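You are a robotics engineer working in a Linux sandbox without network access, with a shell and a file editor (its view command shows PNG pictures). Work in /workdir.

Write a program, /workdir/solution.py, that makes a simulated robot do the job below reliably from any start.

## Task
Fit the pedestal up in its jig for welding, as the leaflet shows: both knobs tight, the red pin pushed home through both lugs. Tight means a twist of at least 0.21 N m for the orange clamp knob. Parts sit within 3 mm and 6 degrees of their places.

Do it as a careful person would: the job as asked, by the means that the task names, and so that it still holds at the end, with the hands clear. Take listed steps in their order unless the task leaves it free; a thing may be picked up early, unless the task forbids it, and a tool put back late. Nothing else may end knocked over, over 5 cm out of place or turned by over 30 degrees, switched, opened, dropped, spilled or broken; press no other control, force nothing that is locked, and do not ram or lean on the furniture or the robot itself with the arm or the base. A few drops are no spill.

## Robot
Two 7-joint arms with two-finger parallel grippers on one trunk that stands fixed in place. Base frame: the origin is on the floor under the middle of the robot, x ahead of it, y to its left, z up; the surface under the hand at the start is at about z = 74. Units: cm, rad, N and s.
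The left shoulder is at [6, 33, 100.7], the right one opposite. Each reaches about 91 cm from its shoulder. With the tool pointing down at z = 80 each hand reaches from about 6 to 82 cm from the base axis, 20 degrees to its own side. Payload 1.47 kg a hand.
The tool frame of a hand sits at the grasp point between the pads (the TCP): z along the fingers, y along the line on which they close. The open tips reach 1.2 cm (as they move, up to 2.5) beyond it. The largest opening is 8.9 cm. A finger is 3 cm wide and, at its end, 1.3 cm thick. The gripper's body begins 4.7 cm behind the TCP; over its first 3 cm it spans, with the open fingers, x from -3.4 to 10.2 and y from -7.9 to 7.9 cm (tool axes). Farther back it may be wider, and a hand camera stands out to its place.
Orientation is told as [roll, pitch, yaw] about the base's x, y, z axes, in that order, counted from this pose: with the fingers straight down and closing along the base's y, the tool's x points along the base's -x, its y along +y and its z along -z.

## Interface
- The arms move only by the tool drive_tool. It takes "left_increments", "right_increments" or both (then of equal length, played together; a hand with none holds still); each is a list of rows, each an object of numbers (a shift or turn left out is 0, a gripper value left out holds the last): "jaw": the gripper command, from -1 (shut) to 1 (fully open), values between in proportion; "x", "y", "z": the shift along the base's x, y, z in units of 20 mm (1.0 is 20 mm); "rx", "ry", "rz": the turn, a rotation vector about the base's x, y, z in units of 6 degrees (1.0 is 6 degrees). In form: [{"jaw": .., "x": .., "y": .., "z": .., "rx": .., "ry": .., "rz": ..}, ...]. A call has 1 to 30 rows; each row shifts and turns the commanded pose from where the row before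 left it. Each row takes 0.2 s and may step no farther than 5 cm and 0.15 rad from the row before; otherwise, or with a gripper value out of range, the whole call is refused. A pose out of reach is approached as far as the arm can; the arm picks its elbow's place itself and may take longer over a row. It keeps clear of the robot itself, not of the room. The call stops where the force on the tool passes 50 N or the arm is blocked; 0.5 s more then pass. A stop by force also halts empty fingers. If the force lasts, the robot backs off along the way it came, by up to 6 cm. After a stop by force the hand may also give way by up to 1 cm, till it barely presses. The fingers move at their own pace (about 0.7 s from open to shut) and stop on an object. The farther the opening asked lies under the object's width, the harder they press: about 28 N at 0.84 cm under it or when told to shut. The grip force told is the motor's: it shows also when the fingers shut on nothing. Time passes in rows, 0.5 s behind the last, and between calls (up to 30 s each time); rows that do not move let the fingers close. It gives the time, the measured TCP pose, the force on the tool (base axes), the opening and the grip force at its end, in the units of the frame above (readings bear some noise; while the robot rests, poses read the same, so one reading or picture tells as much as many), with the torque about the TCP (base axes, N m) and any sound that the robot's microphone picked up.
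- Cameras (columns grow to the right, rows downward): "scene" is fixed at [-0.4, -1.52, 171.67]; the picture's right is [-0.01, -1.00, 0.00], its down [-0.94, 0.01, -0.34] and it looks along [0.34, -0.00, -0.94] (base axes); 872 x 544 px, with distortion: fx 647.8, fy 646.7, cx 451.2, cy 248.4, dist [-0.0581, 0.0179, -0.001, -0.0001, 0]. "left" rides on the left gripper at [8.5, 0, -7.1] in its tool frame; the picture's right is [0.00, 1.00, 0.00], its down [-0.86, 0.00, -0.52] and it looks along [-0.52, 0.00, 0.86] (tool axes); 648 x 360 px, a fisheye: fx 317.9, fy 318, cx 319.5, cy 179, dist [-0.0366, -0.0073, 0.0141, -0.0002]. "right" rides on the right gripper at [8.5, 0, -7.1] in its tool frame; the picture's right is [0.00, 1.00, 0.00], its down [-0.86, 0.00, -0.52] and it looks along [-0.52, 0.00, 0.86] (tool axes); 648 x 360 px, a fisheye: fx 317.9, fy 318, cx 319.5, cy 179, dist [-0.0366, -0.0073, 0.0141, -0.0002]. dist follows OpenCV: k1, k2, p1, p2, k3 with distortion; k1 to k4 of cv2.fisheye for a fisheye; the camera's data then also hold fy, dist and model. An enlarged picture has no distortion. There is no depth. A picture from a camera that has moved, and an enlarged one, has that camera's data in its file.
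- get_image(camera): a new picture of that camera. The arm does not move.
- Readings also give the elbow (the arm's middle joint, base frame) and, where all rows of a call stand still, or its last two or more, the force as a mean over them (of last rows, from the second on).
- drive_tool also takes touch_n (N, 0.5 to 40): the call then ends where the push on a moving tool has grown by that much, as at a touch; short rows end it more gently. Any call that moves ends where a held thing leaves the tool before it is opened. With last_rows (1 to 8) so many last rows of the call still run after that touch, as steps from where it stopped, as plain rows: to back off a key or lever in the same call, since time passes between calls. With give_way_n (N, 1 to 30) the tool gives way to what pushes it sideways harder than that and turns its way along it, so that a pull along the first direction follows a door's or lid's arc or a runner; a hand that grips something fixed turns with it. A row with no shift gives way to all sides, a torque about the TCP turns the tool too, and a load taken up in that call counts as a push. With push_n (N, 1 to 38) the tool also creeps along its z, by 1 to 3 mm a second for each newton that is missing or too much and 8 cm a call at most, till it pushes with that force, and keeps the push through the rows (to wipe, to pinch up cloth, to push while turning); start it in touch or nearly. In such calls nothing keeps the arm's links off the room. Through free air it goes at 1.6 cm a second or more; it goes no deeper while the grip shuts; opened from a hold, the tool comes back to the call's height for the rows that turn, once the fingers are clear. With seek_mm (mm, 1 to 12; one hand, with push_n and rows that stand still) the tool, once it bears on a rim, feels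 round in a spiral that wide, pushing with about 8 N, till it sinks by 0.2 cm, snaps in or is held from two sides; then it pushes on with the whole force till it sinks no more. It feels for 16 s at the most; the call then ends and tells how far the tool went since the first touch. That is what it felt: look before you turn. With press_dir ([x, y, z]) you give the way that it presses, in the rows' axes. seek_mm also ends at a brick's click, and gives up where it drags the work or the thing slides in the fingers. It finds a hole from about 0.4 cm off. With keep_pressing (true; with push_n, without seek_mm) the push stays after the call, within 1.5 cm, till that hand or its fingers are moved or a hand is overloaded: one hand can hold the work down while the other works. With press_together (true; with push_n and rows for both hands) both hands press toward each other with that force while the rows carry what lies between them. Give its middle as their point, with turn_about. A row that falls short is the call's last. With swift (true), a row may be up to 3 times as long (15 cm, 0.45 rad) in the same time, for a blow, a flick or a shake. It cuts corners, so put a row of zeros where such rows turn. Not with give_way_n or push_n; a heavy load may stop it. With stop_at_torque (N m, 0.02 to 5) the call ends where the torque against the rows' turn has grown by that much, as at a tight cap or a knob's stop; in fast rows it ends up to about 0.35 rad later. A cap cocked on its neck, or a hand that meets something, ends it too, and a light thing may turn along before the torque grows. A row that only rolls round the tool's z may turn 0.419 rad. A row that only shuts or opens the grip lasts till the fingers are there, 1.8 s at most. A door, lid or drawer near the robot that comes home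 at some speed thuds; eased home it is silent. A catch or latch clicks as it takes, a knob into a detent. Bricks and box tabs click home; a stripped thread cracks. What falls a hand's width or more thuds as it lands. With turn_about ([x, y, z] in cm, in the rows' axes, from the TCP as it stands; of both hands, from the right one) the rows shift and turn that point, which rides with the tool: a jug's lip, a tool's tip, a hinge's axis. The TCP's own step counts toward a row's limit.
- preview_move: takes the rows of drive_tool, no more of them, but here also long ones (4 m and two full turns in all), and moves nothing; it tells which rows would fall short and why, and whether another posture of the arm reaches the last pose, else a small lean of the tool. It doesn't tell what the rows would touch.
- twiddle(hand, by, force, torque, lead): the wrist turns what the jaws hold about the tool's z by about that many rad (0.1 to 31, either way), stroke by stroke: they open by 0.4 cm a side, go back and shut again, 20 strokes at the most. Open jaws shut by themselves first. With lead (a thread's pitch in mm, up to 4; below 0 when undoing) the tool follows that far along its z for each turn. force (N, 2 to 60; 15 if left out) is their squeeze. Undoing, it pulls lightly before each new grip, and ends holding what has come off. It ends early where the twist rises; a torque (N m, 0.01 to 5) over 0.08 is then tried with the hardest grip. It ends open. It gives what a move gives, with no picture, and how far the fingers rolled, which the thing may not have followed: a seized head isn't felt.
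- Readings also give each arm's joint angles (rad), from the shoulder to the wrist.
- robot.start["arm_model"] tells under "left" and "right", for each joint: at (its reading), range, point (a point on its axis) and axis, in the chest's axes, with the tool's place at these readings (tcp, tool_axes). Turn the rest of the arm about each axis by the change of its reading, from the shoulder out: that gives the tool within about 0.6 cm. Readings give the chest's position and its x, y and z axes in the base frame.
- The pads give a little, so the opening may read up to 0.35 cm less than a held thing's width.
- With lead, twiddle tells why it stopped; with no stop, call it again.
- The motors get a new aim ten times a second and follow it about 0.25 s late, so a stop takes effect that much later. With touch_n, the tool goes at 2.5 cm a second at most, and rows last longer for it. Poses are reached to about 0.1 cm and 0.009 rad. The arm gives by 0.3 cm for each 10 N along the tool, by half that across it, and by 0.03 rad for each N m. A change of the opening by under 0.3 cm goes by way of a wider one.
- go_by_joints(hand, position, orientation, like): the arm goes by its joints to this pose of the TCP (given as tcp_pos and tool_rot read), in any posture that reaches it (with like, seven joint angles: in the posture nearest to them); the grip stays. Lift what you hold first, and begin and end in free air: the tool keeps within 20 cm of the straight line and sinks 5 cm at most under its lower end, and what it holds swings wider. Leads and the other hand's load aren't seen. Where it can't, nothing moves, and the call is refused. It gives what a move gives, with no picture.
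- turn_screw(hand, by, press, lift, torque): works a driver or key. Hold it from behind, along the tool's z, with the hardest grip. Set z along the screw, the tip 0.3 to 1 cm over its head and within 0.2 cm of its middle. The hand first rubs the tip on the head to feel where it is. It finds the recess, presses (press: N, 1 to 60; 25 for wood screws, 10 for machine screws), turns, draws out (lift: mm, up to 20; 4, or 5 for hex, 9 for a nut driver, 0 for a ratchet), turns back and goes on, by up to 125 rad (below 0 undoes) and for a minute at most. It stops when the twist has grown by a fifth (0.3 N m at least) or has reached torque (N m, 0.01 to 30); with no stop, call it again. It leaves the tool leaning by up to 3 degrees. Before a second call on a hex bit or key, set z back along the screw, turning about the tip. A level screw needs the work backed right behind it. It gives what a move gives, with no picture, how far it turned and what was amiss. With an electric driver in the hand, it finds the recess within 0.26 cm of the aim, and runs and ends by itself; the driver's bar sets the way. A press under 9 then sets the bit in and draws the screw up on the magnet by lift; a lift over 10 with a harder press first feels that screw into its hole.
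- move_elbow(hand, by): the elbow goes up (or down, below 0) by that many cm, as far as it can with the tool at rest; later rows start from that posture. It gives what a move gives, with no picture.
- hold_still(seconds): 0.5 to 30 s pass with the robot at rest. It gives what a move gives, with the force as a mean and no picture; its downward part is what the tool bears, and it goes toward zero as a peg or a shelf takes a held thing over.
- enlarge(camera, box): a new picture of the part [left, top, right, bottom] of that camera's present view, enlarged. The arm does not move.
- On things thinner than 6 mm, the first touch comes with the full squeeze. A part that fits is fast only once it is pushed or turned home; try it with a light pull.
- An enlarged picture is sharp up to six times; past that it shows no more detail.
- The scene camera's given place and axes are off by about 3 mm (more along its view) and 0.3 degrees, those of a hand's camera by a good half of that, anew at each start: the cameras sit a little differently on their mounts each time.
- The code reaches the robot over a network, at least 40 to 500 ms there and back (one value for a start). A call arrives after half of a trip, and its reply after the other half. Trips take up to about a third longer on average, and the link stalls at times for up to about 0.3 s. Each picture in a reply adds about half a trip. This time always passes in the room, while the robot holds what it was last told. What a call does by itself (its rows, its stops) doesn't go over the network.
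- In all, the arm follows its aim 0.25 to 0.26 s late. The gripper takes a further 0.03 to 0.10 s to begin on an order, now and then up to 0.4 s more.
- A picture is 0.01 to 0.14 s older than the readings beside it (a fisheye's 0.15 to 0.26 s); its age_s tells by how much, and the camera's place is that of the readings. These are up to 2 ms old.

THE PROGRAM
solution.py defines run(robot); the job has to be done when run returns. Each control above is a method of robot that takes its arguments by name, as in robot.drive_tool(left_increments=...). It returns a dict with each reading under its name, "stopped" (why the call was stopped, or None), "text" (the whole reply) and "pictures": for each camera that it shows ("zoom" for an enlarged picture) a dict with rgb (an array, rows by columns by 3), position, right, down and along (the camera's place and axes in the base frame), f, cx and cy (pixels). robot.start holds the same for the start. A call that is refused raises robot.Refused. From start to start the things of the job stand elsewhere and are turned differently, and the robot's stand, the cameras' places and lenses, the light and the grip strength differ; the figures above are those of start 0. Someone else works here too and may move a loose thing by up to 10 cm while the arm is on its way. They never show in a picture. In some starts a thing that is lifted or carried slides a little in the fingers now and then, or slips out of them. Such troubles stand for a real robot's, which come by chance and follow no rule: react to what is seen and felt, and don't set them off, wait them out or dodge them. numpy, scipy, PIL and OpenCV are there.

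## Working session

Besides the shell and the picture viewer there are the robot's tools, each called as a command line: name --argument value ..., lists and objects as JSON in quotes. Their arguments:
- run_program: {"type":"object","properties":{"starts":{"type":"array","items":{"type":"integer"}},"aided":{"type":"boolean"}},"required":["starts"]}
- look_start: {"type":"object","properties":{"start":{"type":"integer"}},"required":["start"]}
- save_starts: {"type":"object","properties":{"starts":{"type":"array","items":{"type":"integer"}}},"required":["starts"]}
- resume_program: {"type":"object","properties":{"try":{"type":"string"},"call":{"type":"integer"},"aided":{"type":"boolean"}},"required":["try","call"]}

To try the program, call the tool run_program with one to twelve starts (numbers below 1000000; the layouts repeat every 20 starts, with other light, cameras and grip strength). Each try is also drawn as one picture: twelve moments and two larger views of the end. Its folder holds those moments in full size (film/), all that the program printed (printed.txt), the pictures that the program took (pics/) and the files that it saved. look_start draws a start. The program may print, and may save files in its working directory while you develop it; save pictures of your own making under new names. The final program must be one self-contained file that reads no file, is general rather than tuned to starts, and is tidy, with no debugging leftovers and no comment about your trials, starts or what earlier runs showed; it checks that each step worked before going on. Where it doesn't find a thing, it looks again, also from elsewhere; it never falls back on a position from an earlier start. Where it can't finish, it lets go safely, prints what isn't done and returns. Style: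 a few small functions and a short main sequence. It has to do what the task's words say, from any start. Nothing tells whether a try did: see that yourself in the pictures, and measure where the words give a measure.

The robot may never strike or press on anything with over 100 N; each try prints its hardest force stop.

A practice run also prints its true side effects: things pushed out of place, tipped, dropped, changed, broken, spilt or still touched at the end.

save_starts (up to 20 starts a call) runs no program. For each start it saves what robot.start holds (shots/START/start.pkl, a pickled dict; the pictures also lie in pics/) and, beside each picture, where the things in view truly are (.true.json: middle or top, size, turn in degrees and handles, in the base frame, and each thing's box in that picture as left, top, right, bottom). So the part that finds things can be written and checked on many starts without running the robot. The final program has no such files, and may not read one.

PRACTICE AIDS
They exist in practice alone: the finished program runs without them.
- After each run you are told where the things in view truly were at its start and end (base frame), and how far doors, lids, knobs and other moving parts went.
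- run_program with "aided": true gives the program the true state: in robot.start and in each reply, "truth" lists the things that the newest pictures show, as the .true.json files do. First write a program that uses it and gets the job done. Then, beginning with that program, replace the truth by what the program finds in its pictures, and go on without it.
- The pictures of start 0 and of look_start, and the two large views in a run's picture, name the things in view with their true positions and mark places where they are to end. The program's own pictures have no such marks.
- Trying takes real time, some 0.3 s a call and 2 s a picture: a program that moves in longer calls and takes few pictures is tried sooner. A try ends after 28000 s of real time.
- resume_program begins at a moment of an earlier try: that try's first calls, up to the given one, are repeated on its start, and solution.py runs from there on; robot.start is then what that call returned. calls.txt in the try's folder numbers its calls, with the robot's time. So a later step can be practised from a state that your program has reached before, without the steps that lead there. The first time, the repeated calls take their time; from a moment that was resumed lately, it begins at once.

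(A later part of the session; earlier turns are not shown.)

```bash
cd /workdir && ls && wc -l src/*.py && cat build.py
```

```text
__pycache__
build.py
dev.py
e_data.py
e_drop.py
e_go.py
e_left.py
e_max.py
e_pin.py
e_plates.py
e_survey.py
e_tip.py
ed.py
exp1.py
geo.py
hooks.py
kin.py
mont.py
my
n.sh
off.py
pics
rect.py
runs
s.sh
sheet.py
shots
show.py
sim.py
simlog
solution.py
src
src_v1
start0
sum.sh
t1.py
t10.py
t11.py
t12.py
t13.py
t14.py
t15.py
t16.py
t17.py
t18.py
t19.py
t2.py
t20.py
t21.py
t22.py
t23.py
t24.py
t25.py
t3.py
t30.py
t31.py
t32.py
t33.py
t34.py
t35.py
t36.py
t37.py
t38.py
t39.py
t4.py
t40.py
t5.py
t6.py
t7.py
t8.py
t9.py
top.py
  115 src/00_head.py
  223 src/10_shapes.py
  214 src/20_vision.py
  178 src/30_arm.py
  157 src/40_cell.py
  323 src/50_search.py
  132 src/60_grips.py
  308 src/65_pick.py
  272 src/70_job.py
 1922 total
"""build.py [final] [key=value ...]"""
import glob,re,sys
src=''.join(open(f).read() for f in sorted(glob.glob('/workdir/src/[0-9]*.py')))
if 'final' in sys.argv:
    src=''.join(l for l in src.splitlines(True) if not re.match(r'\s*(note|keep)\(',l))
else:
    opt={a.split('=')[0]:eval(a.split('=')[1]) if a.split('=')[1][0].isdigit() and not a.startswith('run') else a.split('=')[1] for a in sys.argv[1:]}
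    if 'run' in opt:
        d=glob.glob(f"/workdir/runs/{opt['run']}*")[0]; opt['resume']=f"{d}/state_{opt['part']:02d}.pkl"
        opt['call']=int([l for l in open(d+'/notes.txt') if l.rstrip().endswith(f"checkpoint {opt['part']}")][0].split()[0][1:]); print(d,opt['call'])
    src+=f'\nOPTIONS = {opt!r}\n'+open('/workdir/hooks.py').read()+(open('/workdir/'+opt['exp']).read() if 'exp' in opt else '')
open('/workdir/solution.py','w').write(src); compile(src,'solution.py','exec')
```

```bash
cd /workdir && cat src/00_head.py src/10_shapes.py src/20_vision.py
```

```text
"""Fits the pivot pedestal up in its jig. Lengths are in cm, angles in rad, poses are 4x4 matrices."""
import contextlib
import functools
import heapq
import itertools
import math
from collections import namedtuple

import cv2
import numpy as np

cv2.setNumThreads(1)

HANDS = ("left", "right")
OTHER = {"left": "right", "right": "left"}
X, Y, Z = np.eye(3)
QUARTER = math.pi / 2
TABLE_Z = 74.0
CAMERA_SIZE = 4.0


class Trouble(Exception):
    """A step did not work."""


class Lost(Trouble):
    """A part is not where it was taken to be."""

    def __init__(self, part, message):
        super().__init__(message)
        self.part = part


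# ---------------------------------------------------------------- poses

def rotation(vector):
    return cv2.Rodrigues(np.asarray(vector, float))[0]


def rotation_vector(matrix):
    half = np.array([matrix[2, 1] - matrix[1, 2], matrix[0, 2] - matrix[2, 0], matrix[1, 0] - matrix[0, 1]]) / 2
    sine, cosine = np.linalg.norm(half), (np.trace(matrix) - 1) / 2
    if cosine < -0.99:
        return cv2.Rodrigues(np.ascontiguousarray(matrix))[0].ravel()
    return half * math.atan2(sine, cosine) / max(sine, 1e-12)


def frame(position=(0, 0, 0), axes=np.eye(3)):
    pose = np.eye(4)
    pose[:3, :3], pose[:3, 3] = axes, position
    return pose


def shift(x=0.0, y=0.0, z=0.0):
    return frame((x, y, z))


def turn(axis, angle):
    return frame(axes=rotation(np.asarray(axis) * angle))


def inverse(pose):
    return frame(-pose[:3, 3] @ pose[:3, :3], pose[:3, :3].T)


def transform(pose, points):
    return np.asarray(points) @ pose[:3, :3].T + pose[:3, 3]


def twist(step):
    """The pose for a shift and a rotation vector."""
    return frame(step[:3], rotation(step[3:]))


def offset(pose, other):
    """The shift and the rotation vector, in the axes of pose, that lead to other."""
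    relative = inverse(pose) @ other
    return np.r_[relative[:3, 3], rotation_vector(relative[:3, :3])]


def mismatch(pose, other):
    """One figure for how far two poses are apart; 0.1 rad counts as 1 cm."""
    return np.linalg.norm(offset(pose, other) * (1, 1, 1, 10, 10, 10))


def spread(step, count):
    return [k * step for k in range(-count, count + 1)]


def unit(vector):
    return vector / np.maximum(np.linalg.norm(vector, axis=-1, keepdims=True), 1e-9)


def angle_between(a, b):
    return math.acos(np.clip(unit(a) @ unit(b), -1, 1))


def tipping(a, b):
    """The least rotation that takes direction a to direction b."""
    return rotation(unit(np.cross(a, b) + 1e-9) * angle_between(a, b))


DOWN = turn(Y, math.pi)


def tool_pose(position, angles):
    roll, pitch, yaw = angles
    return frame(position) @ turn(Z, yaw) @ turn(Y, pitch) @ turn(X, roll) @ DOWN


def tool_angles(pose):
    m = (pose @ DOWN)[:3, :3]
    return [math.atan2(m[2, 1], m[2, 2]), math.asin(np.clip(-m[2, 0], -1, 1)), math.atan2(m[1, 0], m[0, 0])]


# ---------------------------------------------------------------- shapes

def rectangle(length, width, x=0.0, y=0.0, corner=0.0):
    signs = np.array([(1, 1), (-1, 1), (-1, -1), (1, -1)])
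    centres = signs * (length / 2 - corner, width / 2 - corner) + (x, y)
    if not corner:
        return centres
    return np.vstack([arc(corner, k * QUARTER, (k + 1) * QUARTER, 5) + c for k, c in enumerate(centres)])


def arc(radius, begin, end, count):
    angles = np.linspace(begin, end, count)
    return radius * np.c_[np.cos(angles), np.sin(angles)]


def circle(diameter, x=0.0, y=0.0):
    return arc(diameter / 2, 0, 2 * math.pi, 25)[:-1] + (x, y)


def mirrored(half):
    """A closed outline from its right half, given from the bottom to the top."""
    half = np.asarray(half, float)
    return np.vstack([half, half[::-1] * (-1, 1)])


def crossing(box, points, rays):
    """Which rays cross the box, and at what share of their length they enter and leave it."""
    a, b = (box.low - points) / rays, (box.high - points) / rays
    enter, leave = np.maximum(np.minimum(a, b).max(1), 0), np.minimum(np.maximum(a, b).min(1), 1)
    return enter < leave, enter, leave


class Prism:
    """An outline with holes, drawn out along z. Knows its edges and the distance to any point."""

    def __init__(self, outline, low, high, holes=(), rims=(True, True), spacing=0.25):
        self.loops = [np.asarray(outline, float)] + [np.asarray(hole, float)[::-1] for hole in holes]
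        self.low = np.r_[self.loops[0].min(0), low]
        self.high = np.r_[self.loops[0].max(0), high]
        self.rims, self.spacing = rims, spacing
        self.field = None if len(outline) == 4 and not holes else self.distance_field()

    def distance_field(self, scale=40):
        size = np.ceil((self.high - self.low)[:2] * scale).astype(int) + 3
        mask = np.zeros(size[::-1], np.uint8)
        cv2.fillPoly(mask, [np.round((loop - self.low[:2]) * scale + 1).astype(np.int32) for loop in self.loops], 1)
        outside, inside = (cv2.distanceTransform(m, cv2.DIST_L2, 3) for m in (1 - mask, mask))
        return (outside - inside + mask) / scale, scale

    def distance(self, points):
        beyond = np.maximum(self.low - points, points - self.high)
        if self.field is not None:
            field, scale = self.field
            nearest = np.clip(points[..., :2], self.low[:2], self.high[:2])
            cell = np.round((nearest - self.low[:2]) * scale + 1).astype(int)
            flat = field[cell[..., 1], cell[..., 0]] + np.linalg.norm(points[..., :2] - nearest, axis=-1)
            beyond = np.stack([flat, beyond[..., 2]], -1)
        return np.linalg.norm(np.maximum(beyond, 0), axis=-1) + np.minimum(beyond.max(-1), 0)

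    def hides(self, points, rays):
        hidden, enter, leave = crossing(self, points, rays)
        if hidden.any():
            along = enter[hidden, None] + (leave - enter)[hidden, None] * np.linspace(0.06, 0.94, 9)
            inside = self.distance(points[hidden, None] + rays[hidden, None] * along[..., None]) < -0.02
            hidden[hidden] = inside.any(1)
        return hidden

    def edges(self):
        """Rows of: point, direction, the normals of the two faces that meet there, whether it is a crease."""
        rows = []
        for loop in self.loops:
            sides = np.c_[np.roll(loop, -1, 0) - loop, np.zeros(len(loop))]
            lengths = np.linalg.norm(sides, axis=1)
            normals, starts = np.cross(unit(sides), Z), np.cumsum(lengths) - lengths
            for s in np.arange(self.spacing / 2, lengths.sum(), self.spacing):
                k = np.searchsorted(starts, s) - 1
                point = loop[k] + sides[k, :2] * (s - starts[k]) / lengths[k]
                for used, z, face in zip(self.rims, (self.low[2], self.high[2]), (-Z, Z)):
                    if used:
                        rows.append(np.r_[point, z, unit(sides[k]), face, normals[k], 1])
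            for k, point in enumerate(loop if self.rims[0] else ()):
                for z in np.arange(self.low[2] + self.spacing, self.high[2] - self.spacing / 2, self.spacing):
                    rows.append(np.r_[point, z, Z, normals[k - 1], normals[k], 0])
        return np.reshape(rows, (-1, 13))


def block(low, high):
    (x0, y0, z0), (x1, y1, z1) = low, high
    return Prism(rectangle(x1 - x0, y1 - y0, (x0 + x1) / 2, (y0 + y1) / 2), z0, z1, rims=(False, False))


def surface(prism, spacing):
    axes = [np.linspace(a, b, math.ceil((b - a) / spacing) + 1) for a, b in zip(prism.low, prism.high)]
    points = np.array(list(itertools.product(*axes)))
    return points[np.abs(prism.distance(points)) < 0.01]


class Shape:
    def __init__(self, *prisms):
        self.prisms = prisms
        self.edges = np.vstack([prism.edges() for prism in prisms])
        self.low = np.min([prism.low for prism in prisms], 0)
        self.high = np.max([prism.high for prism in prisms], 0)
        self.middle = (self.low + self.high) / 2
        self.radius = np.linalg.norm(self.high - self.low) / 2

    @functools.lru_cache(None)
    def core(self, share, count=4, index=0):
        """Points inside one of the prisms: its surface, shrunk to this share."""
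        points = surface(self.prisms[index], self.radius / count)
        points = points.mean(0) + share * (points - points.mean(0))
        return points[self.prisms[index].distance(points) < 0]

    def facing(self, eye):
        """The edges that are turned toward eye."""
        rays = eye - self.edges[:, :3]
        first, second = ((rays * self.edges[:, k:k + 3]).sum(1) > 0 for k in (6, 9))
        return self.edges[np.where(self.edges[:, 12] > 0, first | second, first != second)]


def sheet(outline, thickness, holes=()):
    return Shape(Prism(outline, -thickness / 2, thickness / 2, holes, spacing=0.2))


def slab(length, width, top, x=0.0, y=0.0, bottom=0.0):
    return Prism(rectangle(length, width, x, y), bottom, top, rims=TOP_RIM)


def bolt(x, y, level):
    return Prism(circle(0.84, x, y), level, level + 0.18, rims=TOP_RIM)


BOTH = (-1, 1)
TOP_RIM = (False, True)
STUD_X, WEB_Y, RIB_X, LUG_X = 8.0, 1.4, 3.42, 2.3
PLATE, WEB_HEIGHT, TAB, EYE_HEIGHT, STUD_HEIGHT = 0.6, 5.0, 0.55, 2.55, 2.3
PIN_LENGTH, PIN_HEAD = 6.35, 2.3
PAD_Z, BASE_Z, PITCH_MM = 2.36, 0.4, 1.5
LEAFLET_TOP = np.array([14.8, 26.5])
STANDING = turn(X, QUARTER)
ACROSS = turn(Z, QUARTER) @ STANDING

# Sheets lie in their xy plane, with y up once they stand. The knob's and the pin's z points to the head.
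SHAPES = {
    "foot plate": sheet(rectangle(19.13, 5.74, corner=0.45), PLATE,
                        [rectangle(4.05, 0.63, y=s * WEB_Y) for s in BOTH] + [circle(1.12, s * STUD_X) for s in BOTH]),
    "top plate": sheet(rectangle(9.93, 5.74, corner=0.25), PLATE,
                       [rectangle(2.55, 0.63, y=s * WEB_Y) for s in BOTH]
                       + [rectangle(0.73, 2.12, x=s * LUG_X) for s in BOTH]),
    "web": sheet(mirrored([(1.81, -TAB), (1.96, -0.4), (1.96, 0), (4.8, 0), (4.8, 5), (3.9, 5), (3.75, 4.85),
                           (3.75, 2.45), (3.09, 2.45), (3.09, 4.85), (2.94, 5), (1.2, 5), (1.2, 5.4), (1.05, 5.55)]), 0.5),
    "rib": sheet(mirrored([(0.92, 0), (1.07, 0.15), (1.07, 2.55), (1.73, 2.55), (1.73, 0.15), (1.88, 0),
                           (2.9, 0), (2.9, 5)]), 0.5),
    "lug": sheet(mirrored(np.vstack([[(0.85, -TAB), (1, -0.4), (1, 0), (2.16, 0), (2.16, 0.7)],
                                     arc(1.66, 0.25, 1.44, 6) + (0, EYE_HEIGHT)])), 0.6, [circle(1.8, y=EYE_HEIGHT)]),
    "knob": Shape(Prism(circle(3.16), 1.6, 3.2, spacing=0.15), Prism(circle(2.0), 0, 1.6, spacing=0.15)),
    "pin": Shape(Prism(circle(2.36), 0, PIN_HEAD, spacing=0.15), Prism(circle(1.58), 0.2 - PIN_LENGTH, 0, spacing=0.15)),
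    "jig": Shape(slab(22.87, 10.86, -1.03, bottom=-PAD_Z),
                 *[Prism(rectangle(4.37, 4.8, s * STUD_X), -1.03, 0, rims=TOP_RIM, spacing=0.15) for s in BOTH],
                 *[Prism(circle(0.82, s * STUD_X), 0, STUD_HEIGHT - 0.04, rims=TOP_RIM, spacing=0.15) for s in BOTH],
                 *[bolt(s * 10.4, t * 4.4, -1.03) for s in BOTH for t in BOTH]),
    "tray": Shape(slab(17, 15, BASE_Z), *[slab(0.8, 14.4, 1.4, s * 3.9) for s in BOTH],
                  *[bolt(s * 7.7, 0, BASE_Z) for s in BOTH]),
    "rack": Shape(slab(46.5, 7.2, BASE_Z), *[bolt(s * 22.45, s * 2.75, BASE_Z) for s in BOTH],
                  *[slab(9.2, 0.5, 1.7, x, s * 0.58) for x in (4.65, 16.65) for s in BOTH],
                  *[slab(0.5, length, 1.7, x + s * 0.6) for s in BOTH
                    for x, length in ((-4.85, 5.8), (-9.85, 5.8), (-15.35, 4.4), (-20.35, 4.4))]),
    "pin rest": Shape(slab(7.5, 3.9, BASE_Z), *[slab(0.8, 2.6, 2.4, x) for x in (-2.2, 2.0)]),
    "leaflet": Shape(Prism([(0, 0), (19.3, 0), LEAFLET_TOP], -21, 21, spacing=0.5)),
}


UPRIGHT, LYING = [np.eye(4)], [turn(Y, QUARTER)]
ROUND = [turn(Z, k * math.pi / 12) for k in range(24)]
FLIPS = [np.eye(4), turn(Y, math.pi), turn(Z, math.pi), turn(X, math.pi)]
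SYMMETRIES = {"foot plate": FLIPS, "top plate": FLIPS, "web": FLIPS[:2], "rib": FLIPS[:2], "lug": FLIPS[:2],
              "knob": ROUND, "pin": ROUND}


class Thing:
    """A shape at a pose.

    place is its pose in the jig's frame by design, once it has been fitted; missed, whether the last grasp failed.
    """

    def __init__(self, kind, pose, shape=None):
        self.kind, self.pose, self.shape = kind, pose, shape or SHAPES[kind]
        self.place, self.missed = None, False

    def middle(self):
        return transform(self.pose, self.shape.middle)

    def touches(self, points, room=0.0):
        """Whether any of the points is nearer than its room."""
        local = self.pose[:3, :3].T @ points.T - (self.pose[:3, 3] @ self.pose[:3, :3])[:, None]
        near = np.maximum(self.shape.low[:, None] - local, local - self.shape.high[:, None]).max(0) < room
        if not near.any():
            return False
        local, room = local.T[near], np.broadcast_to(room, len(points))[near]
        return any((prism.distance(local) < room).any() for prism in self.shape.prisms)

    def points(self):
        return transform(self.pose, self.shape.edges[:, :3])

    def alike(self, pose):
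        """Of its poses that look the same, the nearest to the given one."""
        return min((self.pose @ symmetry for symmetry in SYMMETRIES.get(self.kind, UPRIGHT)), key=lambda own: mismatch(own, pose))

    def hides(self, points, eye):
        points, eye = (transform(inverse(self.pose), p) for p in (points, eye))
        rays = eye - points - CAMERA_SIZE * unit(eye - points) + 1e-9
        hidden = crossing(self.shape, points, rays)[0]
        if hidden.any():
            hidden[hidden] = np.any([prism.hides(points[hidden], rays[hidden]) for prism in self.shape.prisms], 0)
        return hidden

    def outline(self, eye, screens=()):
        """The shape's edges that show from eye."""
        edges = self.shape.facing(transform(inverse(self.pose), eye))
        for thing in {self, *screens}:
            edges = edges[~thing.hides(transform(self.pose, edges[:, :3]), eye)]
        return edges

# ---------------------------------------------------------------- fitting shapes to pictures

def camera_pose(picture):
    return frame(picture["position"], np.array([picture[k] for k in ("right", "down", "along")]).T)


class View:
    """An undistorted picture. mount is the camera's correction, shared by all its pictures."""

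    def __init__(self, picture, mount, screens=()):
        self.rgb, self.mount, self.screens = picture["rgb"], mount, list(screens)
        self.given = camera_pose(picture)
        self.focal, self.centre = picture["f"], np.array([picture["cx"], picture["cy"]])
        image = cv2.GaussianBlur(np.log(self.rgb.astype(np.float32) + 30), (0, 0), 0.7)
        gx, gy = (cv2.Scharr(image, cv2.CV_32F, *order, scale=1 / 32) for order in ((1, 0), (0, 1)))
        self.gradient = np.dstack([(gx * gx - gy * gy).mean(2), (2 * gx * gy).mean(2)])

    def pose(self):
        return self.given @ self.mount

    def eye(self):
        return self.pose()[:3, 3]

    def project(self, points):
        local = transform(inverse(self.pose()), points)
        depth = np.maximum(local[..., 2], 0.1)
        return local[..., :2] / depth[..., None] * self.focal + self.centre, depth

    def ray(self, pixels):
        flat = (np.asarray(pixels) - self.centre) / self.focal
        return unit(np.concatenate([flat, np.ones_like(flat[..., :1])], -1) @ self.pose()[:3, :3].T)

    def on_level(self, pixels, z):
        rays = self.ray(pixels)
        return self.eye() + rays * (z - self.eye()[2]) / np.minimum(rays[..., 2:], -0.05)

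    def from_above(self, point, radius, scale):
        """The picture as this eye would see it looking straight down, with scale pixels to the cm at the point."""
        eye, size = self.eye(), round(2 * radius * scale)
        centre = size / 2 + scale * (eye - point)[:2] * (1, -1)
        columns, rows = np.meshgrid(*(np.arange(size) - centre[:, None]) / scale)
        pixels = self.project(np.dstack([eye[0] + columns, eye[1] - rows, np.full_like(rows, point[2])]))[0]
        rgb = cv2.remap(self.rgb, pixels.astype(np.float32), None, cv2.INTER_LINEAR)
        return View(dict(rgb=rgb, position=eye, right=X, down=-Y, along=-Z, f=scale * (eye - point)[2],
                         cx=centre[0], cy=centre[1]), np.eye(4))

    def colours(self):
        """A mask for each colour, judged against the wood of the table to take out the camera's cast."""
        red, green, blue = np.log(cv2.blur(self.rgb.astype(np.float32), (3, 3)) + 8).transpose(2, 0, 1)
        warmth, lit = red - blue, red > 3.5
        warmth += 0.42 - np.median(np.r_[warmth[lit & (warmth > 0.22) & (warmth < 0.7)], [0.42] * 1000])
        return {"steel": lit & (warmth < 0.04), "pale": lit & (warmth < 0.24), "wood": lit & (abs(warmth - 0.48) < 0.21),
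                "orange": (warmth > 0.9) & (red - green < 0.66 * warmth),
                "red": (warmth > 0.6) & (red - green > 0.66 * warmth)}

    def contains(self, pixels, border=3):
        return ((pixels > border) & (pixels < np.array(self.rgb.shape[1::-1]) - 1 - border)).all(-1)

    def contour(self, pose, edges):
        """The edge points in this picture: place, pixel, depth and normal in the picture."""
        points = transform(pose, edges[:, :3])
        pixels, depth = self.project(points)
        along = self.project(points + 0.01 * edges[:, 3:6] @ pose[:3, :3].T)[0] - pixels
        used = self.contains(pixels) & (np.linalg.norm(along, axis=1) > 0.002 * self.focal / depth)
        return points[used], pixels[used], depth[used], unit(along[used])[:, ::-1] * (1, -1)

    def planes(self, pixels, normals):
        """The normals of the planes through the eye and these edges of the picture."""
        return np.c_[normals, -((pixels - self.centre) * normals).sum(1) / self.focal] @ self.pose()[:3, :3].T

    def erase(self, things):
        """Wipes out the edges that these things account for."""
        known = np.zeros_like(self.gradient)
        for thing in things:
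            _, pixels, depth, normals = self.contour(thing.pose, thing.outline(self.eye(), things))
            for pixel, size, (nx, ny) in zip(pixels.round().astype(int), 0.2 * self.focal / depth, normals):
                cv2.circle(known, pixel.tolist(), round(size), (nx * nx - ny * ny, 2 * nx * ny), -1)
        self.gradient[(unit(self.gradient) * known).sum(-1) > 0.85] = 0

    def peaks(self, pixels, normals, steps):
        """Looks for edges at these steps along each normal: their weight and strength at all but the outer steps,
        and by what share of a step each is off."""
        places = pixels[:, None] + normals[:, None] * steps[..., None]
        field = cv2.remap(self.gradient, places.astype(np.float32), None, cv2.INTER_LINEAR)
        nx, ny = normals.T[..., None]
        strength = np.sqrt(np.maximum(field[..., 0] * (nx * nx - ny * ny) + field[..., 1] * 2 * nx * ny, 0))
        before, here, after = strength[:, :-2], strength[:, 1:-1], strength[:, 2:]
        weight = ((here > before) & (here >= after)) * here ** 2 / (here ** 2 + FAINT_EDGE ** 2)
        return weight, here, (after - before) / (2 * np.abs(2 * here - before - after) + 1e-9)

    def match(self, pose, edges, reach):
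        """For each edge point: its place, the normal of the plane through eye and edge, the gap (cm) to the
        likeliest edge in the picture, that edge's weight, and the size of a pixel there."""
        points, pixels, depth, normals = self.contour(pose, edges)
        if not len(points):
            return points, points, depth, depth, depth
        size = depth / self.focal
        spread = np.hypot(reach / size, 0.7)
        step = max(0.5, np.median(spread) / 25)
        steps = np.arange(-1, 1.001, 1 / math.ceil(2.5 * spread.max() / step)) * 2.5 * spread.max()
        weight, strength, off = self.peaks(pixels, normals, steps[None])
        likelihood = weight * strength ** 0.25 * np.exp(-0.5 * (steps[1:-1] / spread[:, None]) ** 2)
        best = np.arange(len(points)), np.argmax(likelihood, 1)
        gap = steps[1:-1][best[1]] + (steps[1] - steps[0]) * np.clip(off[best], -0.5, 0.5)
        return points, self.planes(pixels, normals), gap * size, weight[best], size


FAINT_EDGE, TRIBES, SWARM = 0.015, 6, 500
ANY_POSE = (3, 3, 3, 0.4, 0.4, 0.4)


def sliding(pose):
    """The freedom of a thing that rests level."""
    vertical = np.abs(pose[2, :3]) > 0.7
    return np.r_[np.where(vertical, 0.005, 3), np.where(vertical, 0.2, 1e-4)]


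def narrowing(reach):
    return [max(reach * 0.7 ** k, 0.03) for k in range(3 + math.ceil(math.log(0.03 / reach, 0.7)))]


def sights(thing, views, screens):
    """Each view with the thing's edges that it shows."""
    return [(view, thing.outline(view.eye(), view.screens + list(screens))) for view in views]


def leverage(pose, points, planes):
    """How far a step of the pose moves each point across its plane."""
    normals = planes @ pose[:3, :3]
    return np.c_[normals, np.cross(transform(inverse(pose), points), normals)]


def edge_equations(pose, view, edges, reach):
    """Weighted linear equations for the thing's and for the camera's step, and the gaps that they should close."""
    points, planes, gaps, weight, size = view.match(pose, edges, reach)
    weight = np.sqrt(weight / (1 + (gaps / np.hypot(0.7 * reach, 0.4 * size)) ** 2) ** 2) / np.hypot(0.1, 2 * size)
    of_thing, of_camera = (leverage(moved, points, planes) * weight[:, None] for moved in (pose, view.pose()))
    return of_thing, -of_camera, gaps * weight


def snap(pose, seen, reach, expected, freedom):
    """The nearest pose that lies on the pictures' edges, held to the expected one with these standard deviations."""
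    prior = np.diag(1 / np.asarray(freedom, float))
    for scale in narrowing(reach):
        rows, _, gaps = map(np.concatenate, zip(*[edge_equations(pose, *sight, scale) for sight in seen]))
        rows, gaps = np.vstack([rows, prior]), np.r_[gaps, prior @ offset(pose, expected)]
        pose = pose @ twist(np.linalg.solve(rows.T @ rows, rows.T @ gaps))
    return pose


def agreement(pose, seen):
    """The share of the edges in sight that the pictures confirm."""
    _, _, gaps, weight, size = map(np.concatenate, zip(*[view.match(pose, edges, 0.03) for view, edges in seen]))
    return (weight * np.exp(-0.5 * (gaps / np.hypot(0.04, 0.7 * size)) ** 2)).sum() / max(len(gaps), 40)


def support(thing, views, screens=()):
    return agreement(thing.pose, sights(thing, views, screens))


def swarm(thing, seen, scatter):
    """Likely poses of the thing: random steps from its pose are bred toward the pictures' edges, seen ever sharper."""
    pivot, gaps, levers, weights = thing.pose @ frame(thing.shape.middle), np.arange(-2.5, 2.51, 0.025), [], []
    for view, edges in seen:
        points, pixels, depth, normals = view.contour(thing.pose, edges[::len(edges) * len(seen) // 250 + 1])
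        if len(points):
            levers.append(leverage(pivot, points, view.planes(pixels, normals)) / 0.025)
            weights.append(view.peaks(pixels, normals, gaps * view.focal / depth[:, None])[0])
    if not levers:
        return [thing.pose]
    levers, weights = np.vstack(levers).astype(np.float32), np.vstack(weights).astype(np.float32)
    random, starts = np.random.default_rng(0), np.arange(len(weights)) * weights.shape[1]
    steps = random.normal(size=(TRIBES, SWARM, 6)) * scatter * 0.7 + random.normal(size=(TRIBES, 1, 6)) * scatter * 0.5
    for blur in np.geomspace(max(scatter[:3].max() / 3, 0.08), 0.04, 14):
        kernel = np.exp(-0.5 * (gaps[70:-70] / blur) ** 2)[None]
        blurred = np.minimum(cv2.filter2D(weights, -1, kernel), 1).ravel()
        cells = np.clip((steps.astype(np.float32) @ levers.T + len(gaps) / 2 - 0.5).astype(int), 0, len(gaps) - 3)
        ranks = np.argsort(-blurred[cells + starts].mean(-1))[:, :SWARM // 10]
        best = np.take_along_axis(steps, ranks[..., None], 1)
        mixes = random.normal(size=(TRIBES, SWARM, SWARM // 10)) / math.sqrt(SWARM // 10)
        steps = np.tile(best, (1, 10, 1)) + 0.6 * mixes @ (best - best.mean(1, keepdims=True))
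        steps[:, :SWARM // 10] = best
    return [pivot @ twist(step) @ frame(-thing.shape.middle) for step in best[:, 0]]


def fit(thing, views, reach, freedom=ANY_POSE, screens=()):
    """Moves the thing onto the edges that lie within about reach. Returns its support."""
    expected, sizes = thing.pose, (thing.shape.high - thing.shape.low) ** 2
    scatter = np.minimum(reach * np.r_[1, 1, 1, 2 / np.sqrt(sizes.sum() - sizes)], freedom)
    for share in (1, 0.6):
        seen = sights(thing, views, screens)
        poses = [snap(pose, seen, 0.07, expected, freedom) for pose in [thing.pose] + swarm(thing, seen, share * scatter)]
        thing.pose = max(poses, key=lambda pose: agreement(pose, seen))
    return support(thing, views, screens)


def calibrate(thing, views, mounts, reach):
    """Refines the cameras' mounts together with the pose of a thing that stands on the table.

    The thing is fitted to each picture by itself, and the mounts are corrected so that these fits agree.
    """
    deviations = np.concatenate([sliding(thing.pose)] + [[0.2] * 3 + [0.004] * 3] * len(mounts))
    matrix = np.diag(1 / deviations ** 2)
    vector = matrix @ np.concatenate([np.zeros(6)] + [offset(mount, np.eye(4)) for mount in mounts])
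    for view in views:
        own = Thing(thing.kind, thing.pose)
        fit(own, [view], reach, np.repeat((reach, reach / 40), 3))
        of_thing, of_camera, gaps = edge_equations(own.pose, *sights(own, [view], ())[0], 0.03)
        rows = np.hstack([of_thing] + [of_camera * (mount is view.mount) for mount in mounts])
        matrix, vector = matrix + rows.T @ rows, vector + rows.T @ (gaps + of_thing @ offset(thing.pose, own.pose))
    for pose, step in zip([thing.pose] + mounts, np.linalg.solve(matrix, vector).reshape(-1, 6)):
        pose[:] = pose @ twist(step)
```

```bash
cd /workdir && cat src/30_arm.py src/40_cell.py
```

```text
# ---------------------------------------------------------------- the arms

OPEN, FINGER = 8.9, 3.0
BENT = np.array([0, 0, 0, QUARTER, 0, 0, 0])
# Balls that cover the right arm's links in the posture BENT: joints before it, place from the shoulder, radius.
LINKS = np.array([(2, 0, 0, 0, 6.2), (2, -1, 5.5, 3, 5.8), (2, -2, 5.5, 12, 5.8), (2, -1, 0, 14, 6), (3, 0, 0, 21, 5.5),
                  (3, 5.3, 1.5, 29.3, 5.5), (4, 5.3, -6.3, 29.3, 5.2), (4, 10, -6.3, 34, 5.2), (4, 15, -5, 37, 5.5),
                  (4, 16, 0, 37, 5.2), (5, 23, 0, 37, 5), (5, 28, -3, 37, 5), (5, 34, -5, 37, 5), (5, 39.5, -5, 37, 5),
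                  (6, 39.5, 1, 37, 5), (6, 39.5, 0, 44.6, 5.2)])


def tip_reach(width):
    """How far the fingertips stand beyond the TCP at this opening."""
    return float(np.interp(width, (0, 2, 4, 5.8, 7, OPEN), (2.46, 2.54, 2.40, 2.15, 1.89, 1.22)))


@functools.lru_cache(None)
def gripper(width):
    """The gripper's shape in the tool frame, points on it, and the room that each point needs.

    The fingers are taken a little thicker than they are, and a little shorter: the tips may brush the ground.
    """
    tip, inner = tip_reach(width), width / 2
    steps = [(0.9, 0.25, 0.1), (1.45, 3.7, 0.25), (2.3, 5.0, 3.7), (3.5, tip + 4.7, 5.0)]
    fingers = [block((-1.6, min(s * inner, s * (inner + thick)), tip - top),
                     (1.6, max(s * inner, s * (inner + thick)), tip - bottom))
               for thick, top, bottom in steps for s in BOTH]
    knuckles = [block((-0.9, -7.9, -10), (0.9, 7.9, -4.5)), block((-0.9, -9.2, -8.5), (0.9, 9.2, -6.3))]
    body = [block((-3.4, -4.8, -12), (3.4, 4.8, -5.3)), block((-6, -4.5, -24), (6, 4.5, -10)),
            block((6, -1.8, -13), (10.6, 1.8, -5.3))]
    groups = ((fingers, 0.6, 0.05), (knuckles, 1.2, 0.5), (body, 2.0, 1.0))
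    skins = [(surface(prism, spacing), room) for prisms, spacing, room in groups for prism in prisms]
    return (Shape(*fingers, *knuckles, *body), np.vstack([points for points, _ in skins]),
            np.concatenate([np.full(len(points), room) for points, room in skins]))


def lowest_point(tool, width):
    return transform(tool, gripper(round(width, 1))[1])[:, 2].min()


def line(start, goal, step):
    """Poses from start to goal, at most step apart."""
    way = offset(start, goal)
    count = max(1, math.ceil(max(np.linalg.norm(way[:3]) / step, np.linalg.norm(way[3:]) / min(0.12, step / 12))))
    return [start @ twist(way * k / count) for k in range(1, count + 1)]


class Arm:
    """An arm with its gripper and camera. All arms share one dict of the latest readings.

    The tool lands with some scatter about its command; aim is the pose about which it lands at present.
    """

    def __init__(self, robot, readings, hand):
        self.robot, self.readings, self.hand = robot, readings, hand
        self.side = 1 if hand == "left" else -1
        model, chest = readings["arm_model"][hand], frame(readings["chest position"], np.array(readings["chest axes"]).T)
        self.zero, (self.lowest, self.highest) = np.array(model["at"]), np.array(model["range"]).T
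        self.pivots, self.axes = transform(chest, model["point"]), unit(np.array(model["axis"]) @ chest[:3, :3].T)
        self.zero_pose = chest @ frame(model["tcp"], np.array(model["tool_axes"]).T)
        self.rests = np.linalg.inv(self.chain(BENT))[LINKS[:, 0].astype(int) - 1]
        self.lens = readings["pictures"][hand]
        self.camera, self.mount = inverse(self.pose) @ camera_pose(self.lens), np.eye(4)
        self.aim, self.load, self.grip, self.origin = self.pose, None, None, None

    @property
    def pose(self):
        return tool_pose(self.readings[self.hand + "_tcp_pos"], self.readings[self.hand + "_tool_rot"])

    @property
    def width(self):
        return self.readings[self.hand + "_width"]

    @property
    def joints(self):
        return np.array(self.readings[self.hand + "_joint angles"])

    def body(self):
        return Thing("gripper", self.pose, gripper(round(self.width, 1))[0])

    def chain(self, joints):
        """For each link, the motion that takes it from the model's posture to these angles."""
        turns = [rotation(axis * angle) for axis, angle in zip(self.axes, joints - self.zero)]
        motions = [frame(pivot - turned @ pivot, turned) for pivot, turned in zip(self.pivots, turns)]
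        return np.array(list(itertools.accumulate(motions, np.matmul)))

    def tool_at(self, joints):
        return self.chain(joints)[-1] @ self.zero_pose

    def links(self, joints):
        """The middles of the balls that cover the links."""
        places = np.c_[self.pivots[0] + LINKS[:, 1:4] * (1, -self.side, 1), np.ones(len(LINKS))]
        return (self.chain(joints)[LINKS[:, 0].astype(int) - 1] @ self.rests @ places[..., None])[:, :3, 0]

    def touches(self, points, room):
        gaps = np.linalg.norm(points[:, None] - self.links(self.joints), axis=-1) - LINKS[:, 4]
        return (gaps.min(1) < room).any() or self.body().touches(points, room)

    def solve(self, pose, seed):
        """Joint angles near the seed, with its third one kept, that reach the pose within their ranges; or None."""
        joints, free = np.array(seed, float), [0, 1, 3, 4, 5, 6]
        for _ in range(25):
            motions = self.chain(joints)
            tool, axes = motions[-1] @ self.zero_pose, (motions[:, :3, :3] @ self.axes[..., None])[..., 0]
            error = np.r_[(pose - tool)[:3, 3] / 30, rotation_vector(pose[:3, :3] @ tool[:3, :3].T)]
            if np.linalg.norm(error) < 0.003:
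                joints[6] = math.remainder(joints[6], 2 * math.pi)
                return joints if (joints > self.lowest).all() and (joints < self.highest).all() else None
            pivots = (motions[:, :3, :3] @ self.pivots[..., None])[..., 0] + motions[:, :3, 3]
            jacobian = np.c_[np.cross(axes, tool[:3, 3] - pivots) / 30, axes].T[:, free]
            step = jacobian.T @ np.linalg.solve(jacobian @ jacobian.T + 0.001 * np.eye(6), error)
            joints[free] += step * min(1, 0.7 / np.abs(step).max())
        return None

    def call(self, control, **arguments):
        reply = getattr(self.robot, control)(**arguments)
        self.readings.update(reply)
        return reply

    def settle(self, goal, stopped):
        """Brings the aim up to date after a move, and checks that the load is still there."""
        if stopped:
            way = unit((goal - self.aim)[:3, 3])
            self.aim = frame(way * (way @ (self.pose - self.aim)[:3, 3])) @ self.aim
        else:
            self.aim = goal @ twist(0.35 * offset(goal, self.pose))
        note("drive", self.hand, offset(self.aim, self.pose), stopped and stopped[:90], self.readings.get("sound") or "")
        if mismatch(self.aim, self.pose) > 0.6:
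            self.aim = self.pose
        self.check_load()
        return stopped

    def swing(self, goal, joints):
        """Goes to the goal by the joints. Returns why the arm was stopped, or None."""
        reply = self.call("go_by_joints", hand=self.hand, position=goal[:3, 3].tolist(),
                          orientation=tool_angles(goal), like=joints.tolist())
        return self.settle(goal, reply["stopped"])

    def drive(self, poses, **options):
        """Drives through the poses. Returns why the arm was stopped, or None."""
        steps = [np.r_[(b - a)[:3, 3] / 2, rotation_vector(b[:3, :3] @ a[:3, :3].T) / math.radians(6)]
                 for a, b in zip([self.aim] + poses, poses)]
        rows, stopped = [dict(zip(("x", "y", "z", "rx", "ry", "rz"), step.tolist())) for step in steps], None
        while rows and not stopped:
            stopped = self.call("drive_tool", **{self.hand + "_increments": rows[:30]}, **options)["stopped"]
            rows = rows[30:]
        return self.settle(poses[-1], stopped)

    def move(self, goal, step=2.0, **options):
        return self.drive(line(self.aim, goal, step), **options)

    def set_opening(self, width):
        self.call("drive_tool", **{self.hand + "_increments": [{"jaw": min(2 * width / OPEN - 1, 1.0)}]})

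    def mean_force(self):
        return np.array(self.call("hold_still", seconds=1.0)[self.hand + "_mean force"])

    def check_load(self):
        if self.load:
            self.load.pose = self.pose @ inverse(self.grip.pose)
            if self.width < max(self.grip.width - 0.6, self.grip.width / 2):
                part, self.load = self.load, None
                raise Lost(part, f"the {part.kind} slipped out of the fingers")

    def look(self, point, radius, screens=()):
        """An enlarged picture of what lies within radius of the point."""
        self.call("hold_still", seconds=0.5)
        self.check_load()
        local = transform(inverse(self.pose @ self.camera), point)
        middle = unit(local[:2]) * angle_between(local, Z) * self.lens["f"] + (self.lens["cx"], self.lens["cy"])
        half = max(math.atan(radius / np.linalg.norm(local)) * self.lens["f"], 54)
        box = np.clip([middle - half, middle + half], 0, self.lens["rgb"].shape[1::-1]).astype(int)
        if (box[1] - box[0]).min() < 20:
            raise Trouble("the place to look at is outside the picture")
        picture = self.call("enlarge", camera=self.hand, box=box.ravel().tolist())["pictures"]["zoom"]
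        return View(picture, self.mount, screens)


# ---------------------------------------------------------------- moving about the cell

SWIVELS = (0, 0.35, -0.35, 0.7, -0.7)
CARRY_Z, RISEN_Z = TABLE_Z + 4.2, TABLE_Z + 19


def wall(y):
    return Thing("wall", shift(y=y), Shape(block((-100, -50, 0), (200, 0, 200))))


class Cell:
    """The arms and all that is known to be on the table. corner is the table's front right corner, once seen."""

    def __init__(self, robot):
        readings = dict(robot.start)
        self.arms = [Arm(robot, readings, hand) for hand in ("right", "left")]
        self.things, self.jig = [], None
        self.corner = self.arms[0].pivots[0, :2] - (0, 14)

    def other(self, arm):
        return self.arms[arm is self.arms[0]]

    def fitted(self):
        return [thing for thing in self.things if thing.place is not None]

    def loose(self, kind):
        return [thing for thing in self.things if thing.kind == kind and thing.place is None]

    def is_clear(self, points, room, ignore=None):
        return (points[:, 2] - room > TABLE_Z).all() and \
            not any(thing.touches(points, room) for thing in self.things if thing is not ignore)

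    def hand_is_clear(self, pose, width, ignore=None, least=0.0, slack=0.0):
        _, points, room = gripper(round(width, 1))
        return self.is_clear(transform(pose, points), np.maximum(room, least) - slack, ignore)

    def postures(self, arm, pose):
        """Joint angles that reach the pose at ease, clear of the room and free to rise; the highest elbow first."""
        joints, risen = np.array([0, 0, 0, 1.9, 0, 1.2, 0]), shift(z=max(RISEN_Z - pose[2, 3], 0)) @ pose
        for swivel in SWIVELS:
            joints = arm.solve(pose, np.r_[joints[:2], swivel, joints[3:]])
            if joints is None:
                return
            at_ease = np.minimum(joints - arm.lowest, arm.highest - joints).min() > 0.2 and joints[3] > 0.55
            if at_ease and all(each is not None and self.is_clear(arm.links(each), LINKS[:, 4] + 1.5)
                               for each in (joints, arm.solve(risen, joints))):
                yield joints

    def posture(self, arm, pose):
        return next(self.postures(arm, pose), None)

    def look(self, arm, point, radius):
        view = arm.look(point, radius)
        view.screens = [each.body() for each in self.arms]
        return view


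def passes(cell, arm, pose):
    """Whether the hand and its load have room at this pose on their way."""
    if arm.load:
        points = transform(pose @ inverse(arm.grip.pose), arm.load.shape.edges[::2, :3])
        if points[:, 2].min() < CARRY_Z or not cell.is_clear(points, 1.0, arm.load):
            return False
    return cell.hand_is_clear(pose, arm.width, arm.load, 1.0)


def arm_passes(cell, arm, joints, apart=2.5):
    """Whether the links keep clear of the room, and the arm with its hand clear of the other arm."""
    links, hand = arm.links(joints), transform(arm.tool_at(joints), gripper(round(arm.width, 1))[1][::3])
    room = apart + np.r_[LINKS[:, 4], np.zeros(len(hand))]
    return cell.is_clear(links, LINKS[:, 4] + 0.5) and not cell.other(arm).touches(np.vstack([links, hand]), room)


def sweep(arm, first, last):
    """The postures on the way from first to last, so close that the hand moves about 1.5 cm between them."""
    length = mismatch(arm.tool_at(first), arm.tool_at(last)) + 10 * np.abs(last - first).max()
    return np.linspace(first, last, 2 + int(length / 2))[1:]


def route(cell, arm, goal):
    """The lowest free way straight up, across by the joints and straight down to the goal, or None.

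    It is given by the two poses at the top and the joint angles for the second one.
    """
    heights = min(arm.aim[2, 3], goal[2, 3]) + np.array([0, 1.5, 3, 5, 7, 10, 14, 20, 28])
    arrivals = [joints for joints in cell.postures(arm, goal) if arm_passes(cell, arm, joints, 4.5)]
    for arrival, height in itertools.product(arrivals, heights):
        start, end = (shift(z=max(height - pose[2, 3], 0)) @ pose for pose in (arm.aim, goal))
        first, last = arm.solve(start, arm.joints), arm.solve(end, arrival)
        if first is not None and last is not None:
            across = sweep(arm, first, last)
            if all(arm_passes(cell, arm, joints) for joints in across[::-2]) \
                    and all(passes(cell, arm, arm.tool_at(joints)) for joints in [first, *across]):
                return start, end, last
    return None


def try_travel(cell, arm, goal, other_busy=False):
    """Takes the tool to the goal, after parking the other arm if that is in the way. False if there is no way."""
    other, way = cell.other(arm), route(cell, arm, goal)
    if not way and not (other_busy or other.load) and mismatch(other.pose, parking(cell, other)) > 1:
        park(cell, other)
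        way = route(cell, arm, goal)
    if not way:
        note("no route", arm.hand, goal[:3, 3])
        return False
    start, end, joints = way
    try:
        stopped = (mismatch(arm.aim, start) > 0.1 and arm.move(start, 1.0 if arm.load else 2.0)) or arm.swing(end, joints) \
            or (mismatch(end, goal) > 0.1 and arm.move(goal))
    except arm.robot.Refused:
        note("refused", arm.hand, goal[:3, 3], joints, arm.joints, __import__("sys").exc_info()[1])
        return False
    note("travel", arm.hand, goal[:3, 3], arm.joints, round(end[2, 3], 1))
    if stopped or mismatch(arm.pose, goal) > 1:
        note(arm.readings["text"])
        raise Trouble(f"the {arm.hand} arm did not arrive")
    return True


def travel(cell, arm, goal):
    if not try_travel(cell, arm, goal):
        raise Trouble(f"the {arm.hand} arm finds no free way")


def parking(cell, arm):
    return tool_pose((42, 50 if arm.hand == "left" else cell.corner[1] + 14, 114), (0, 0, math.pi))


def park(cell, arm):
    return try_travel(cell, arm, parking(cell, arm), other_busy=True)


def viewpoint(arm, point, heading, slant, distance):
    """The tool pose from which the camera sees the point along this heading, slant from the vertical."""
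    off_axis = np.clip(slant, 0.25, 0.5)
    target = arm.camera[:3, 3] + distance * np.array([-math.sin(off_axis), 0, math.cos(off_axis)])
    return tool_pose(point, (0, off_axis - slant, heading)) @ frame(-target)


def go_to_view(cell, arm, point, heading, slant, distance, other_busy=False):
    """Goes to the free viewpoint that is most like the one asked for. False if there is none."""
    for change, farther in sorted(itertools.product(spread(0.25, 12), (0, 7, 14)), key=lambda way: abs(way[0]) + way[1] / 9):
        pose = viewpoint(arm, point, heading + change, slant, distance + farther)
        if cell.posture(arm, pose) is not None and passes(cell, arm, pose) \
                and (mismatch(arm.pose, pose) < 1 or try_travel(cell, arm, pose, other_busy)):
            return True
    return False


def go_and_look(cell, arm, point, radius, heading, slant=0.5, distance=26.0):
    for each in (arm, cell.other(arm)):
        if go_to_view(cell, each, point, heading, slant, distance):
            return cell.look(each, point, radius)
    raise Trouble("no camera has a view of the place")
```

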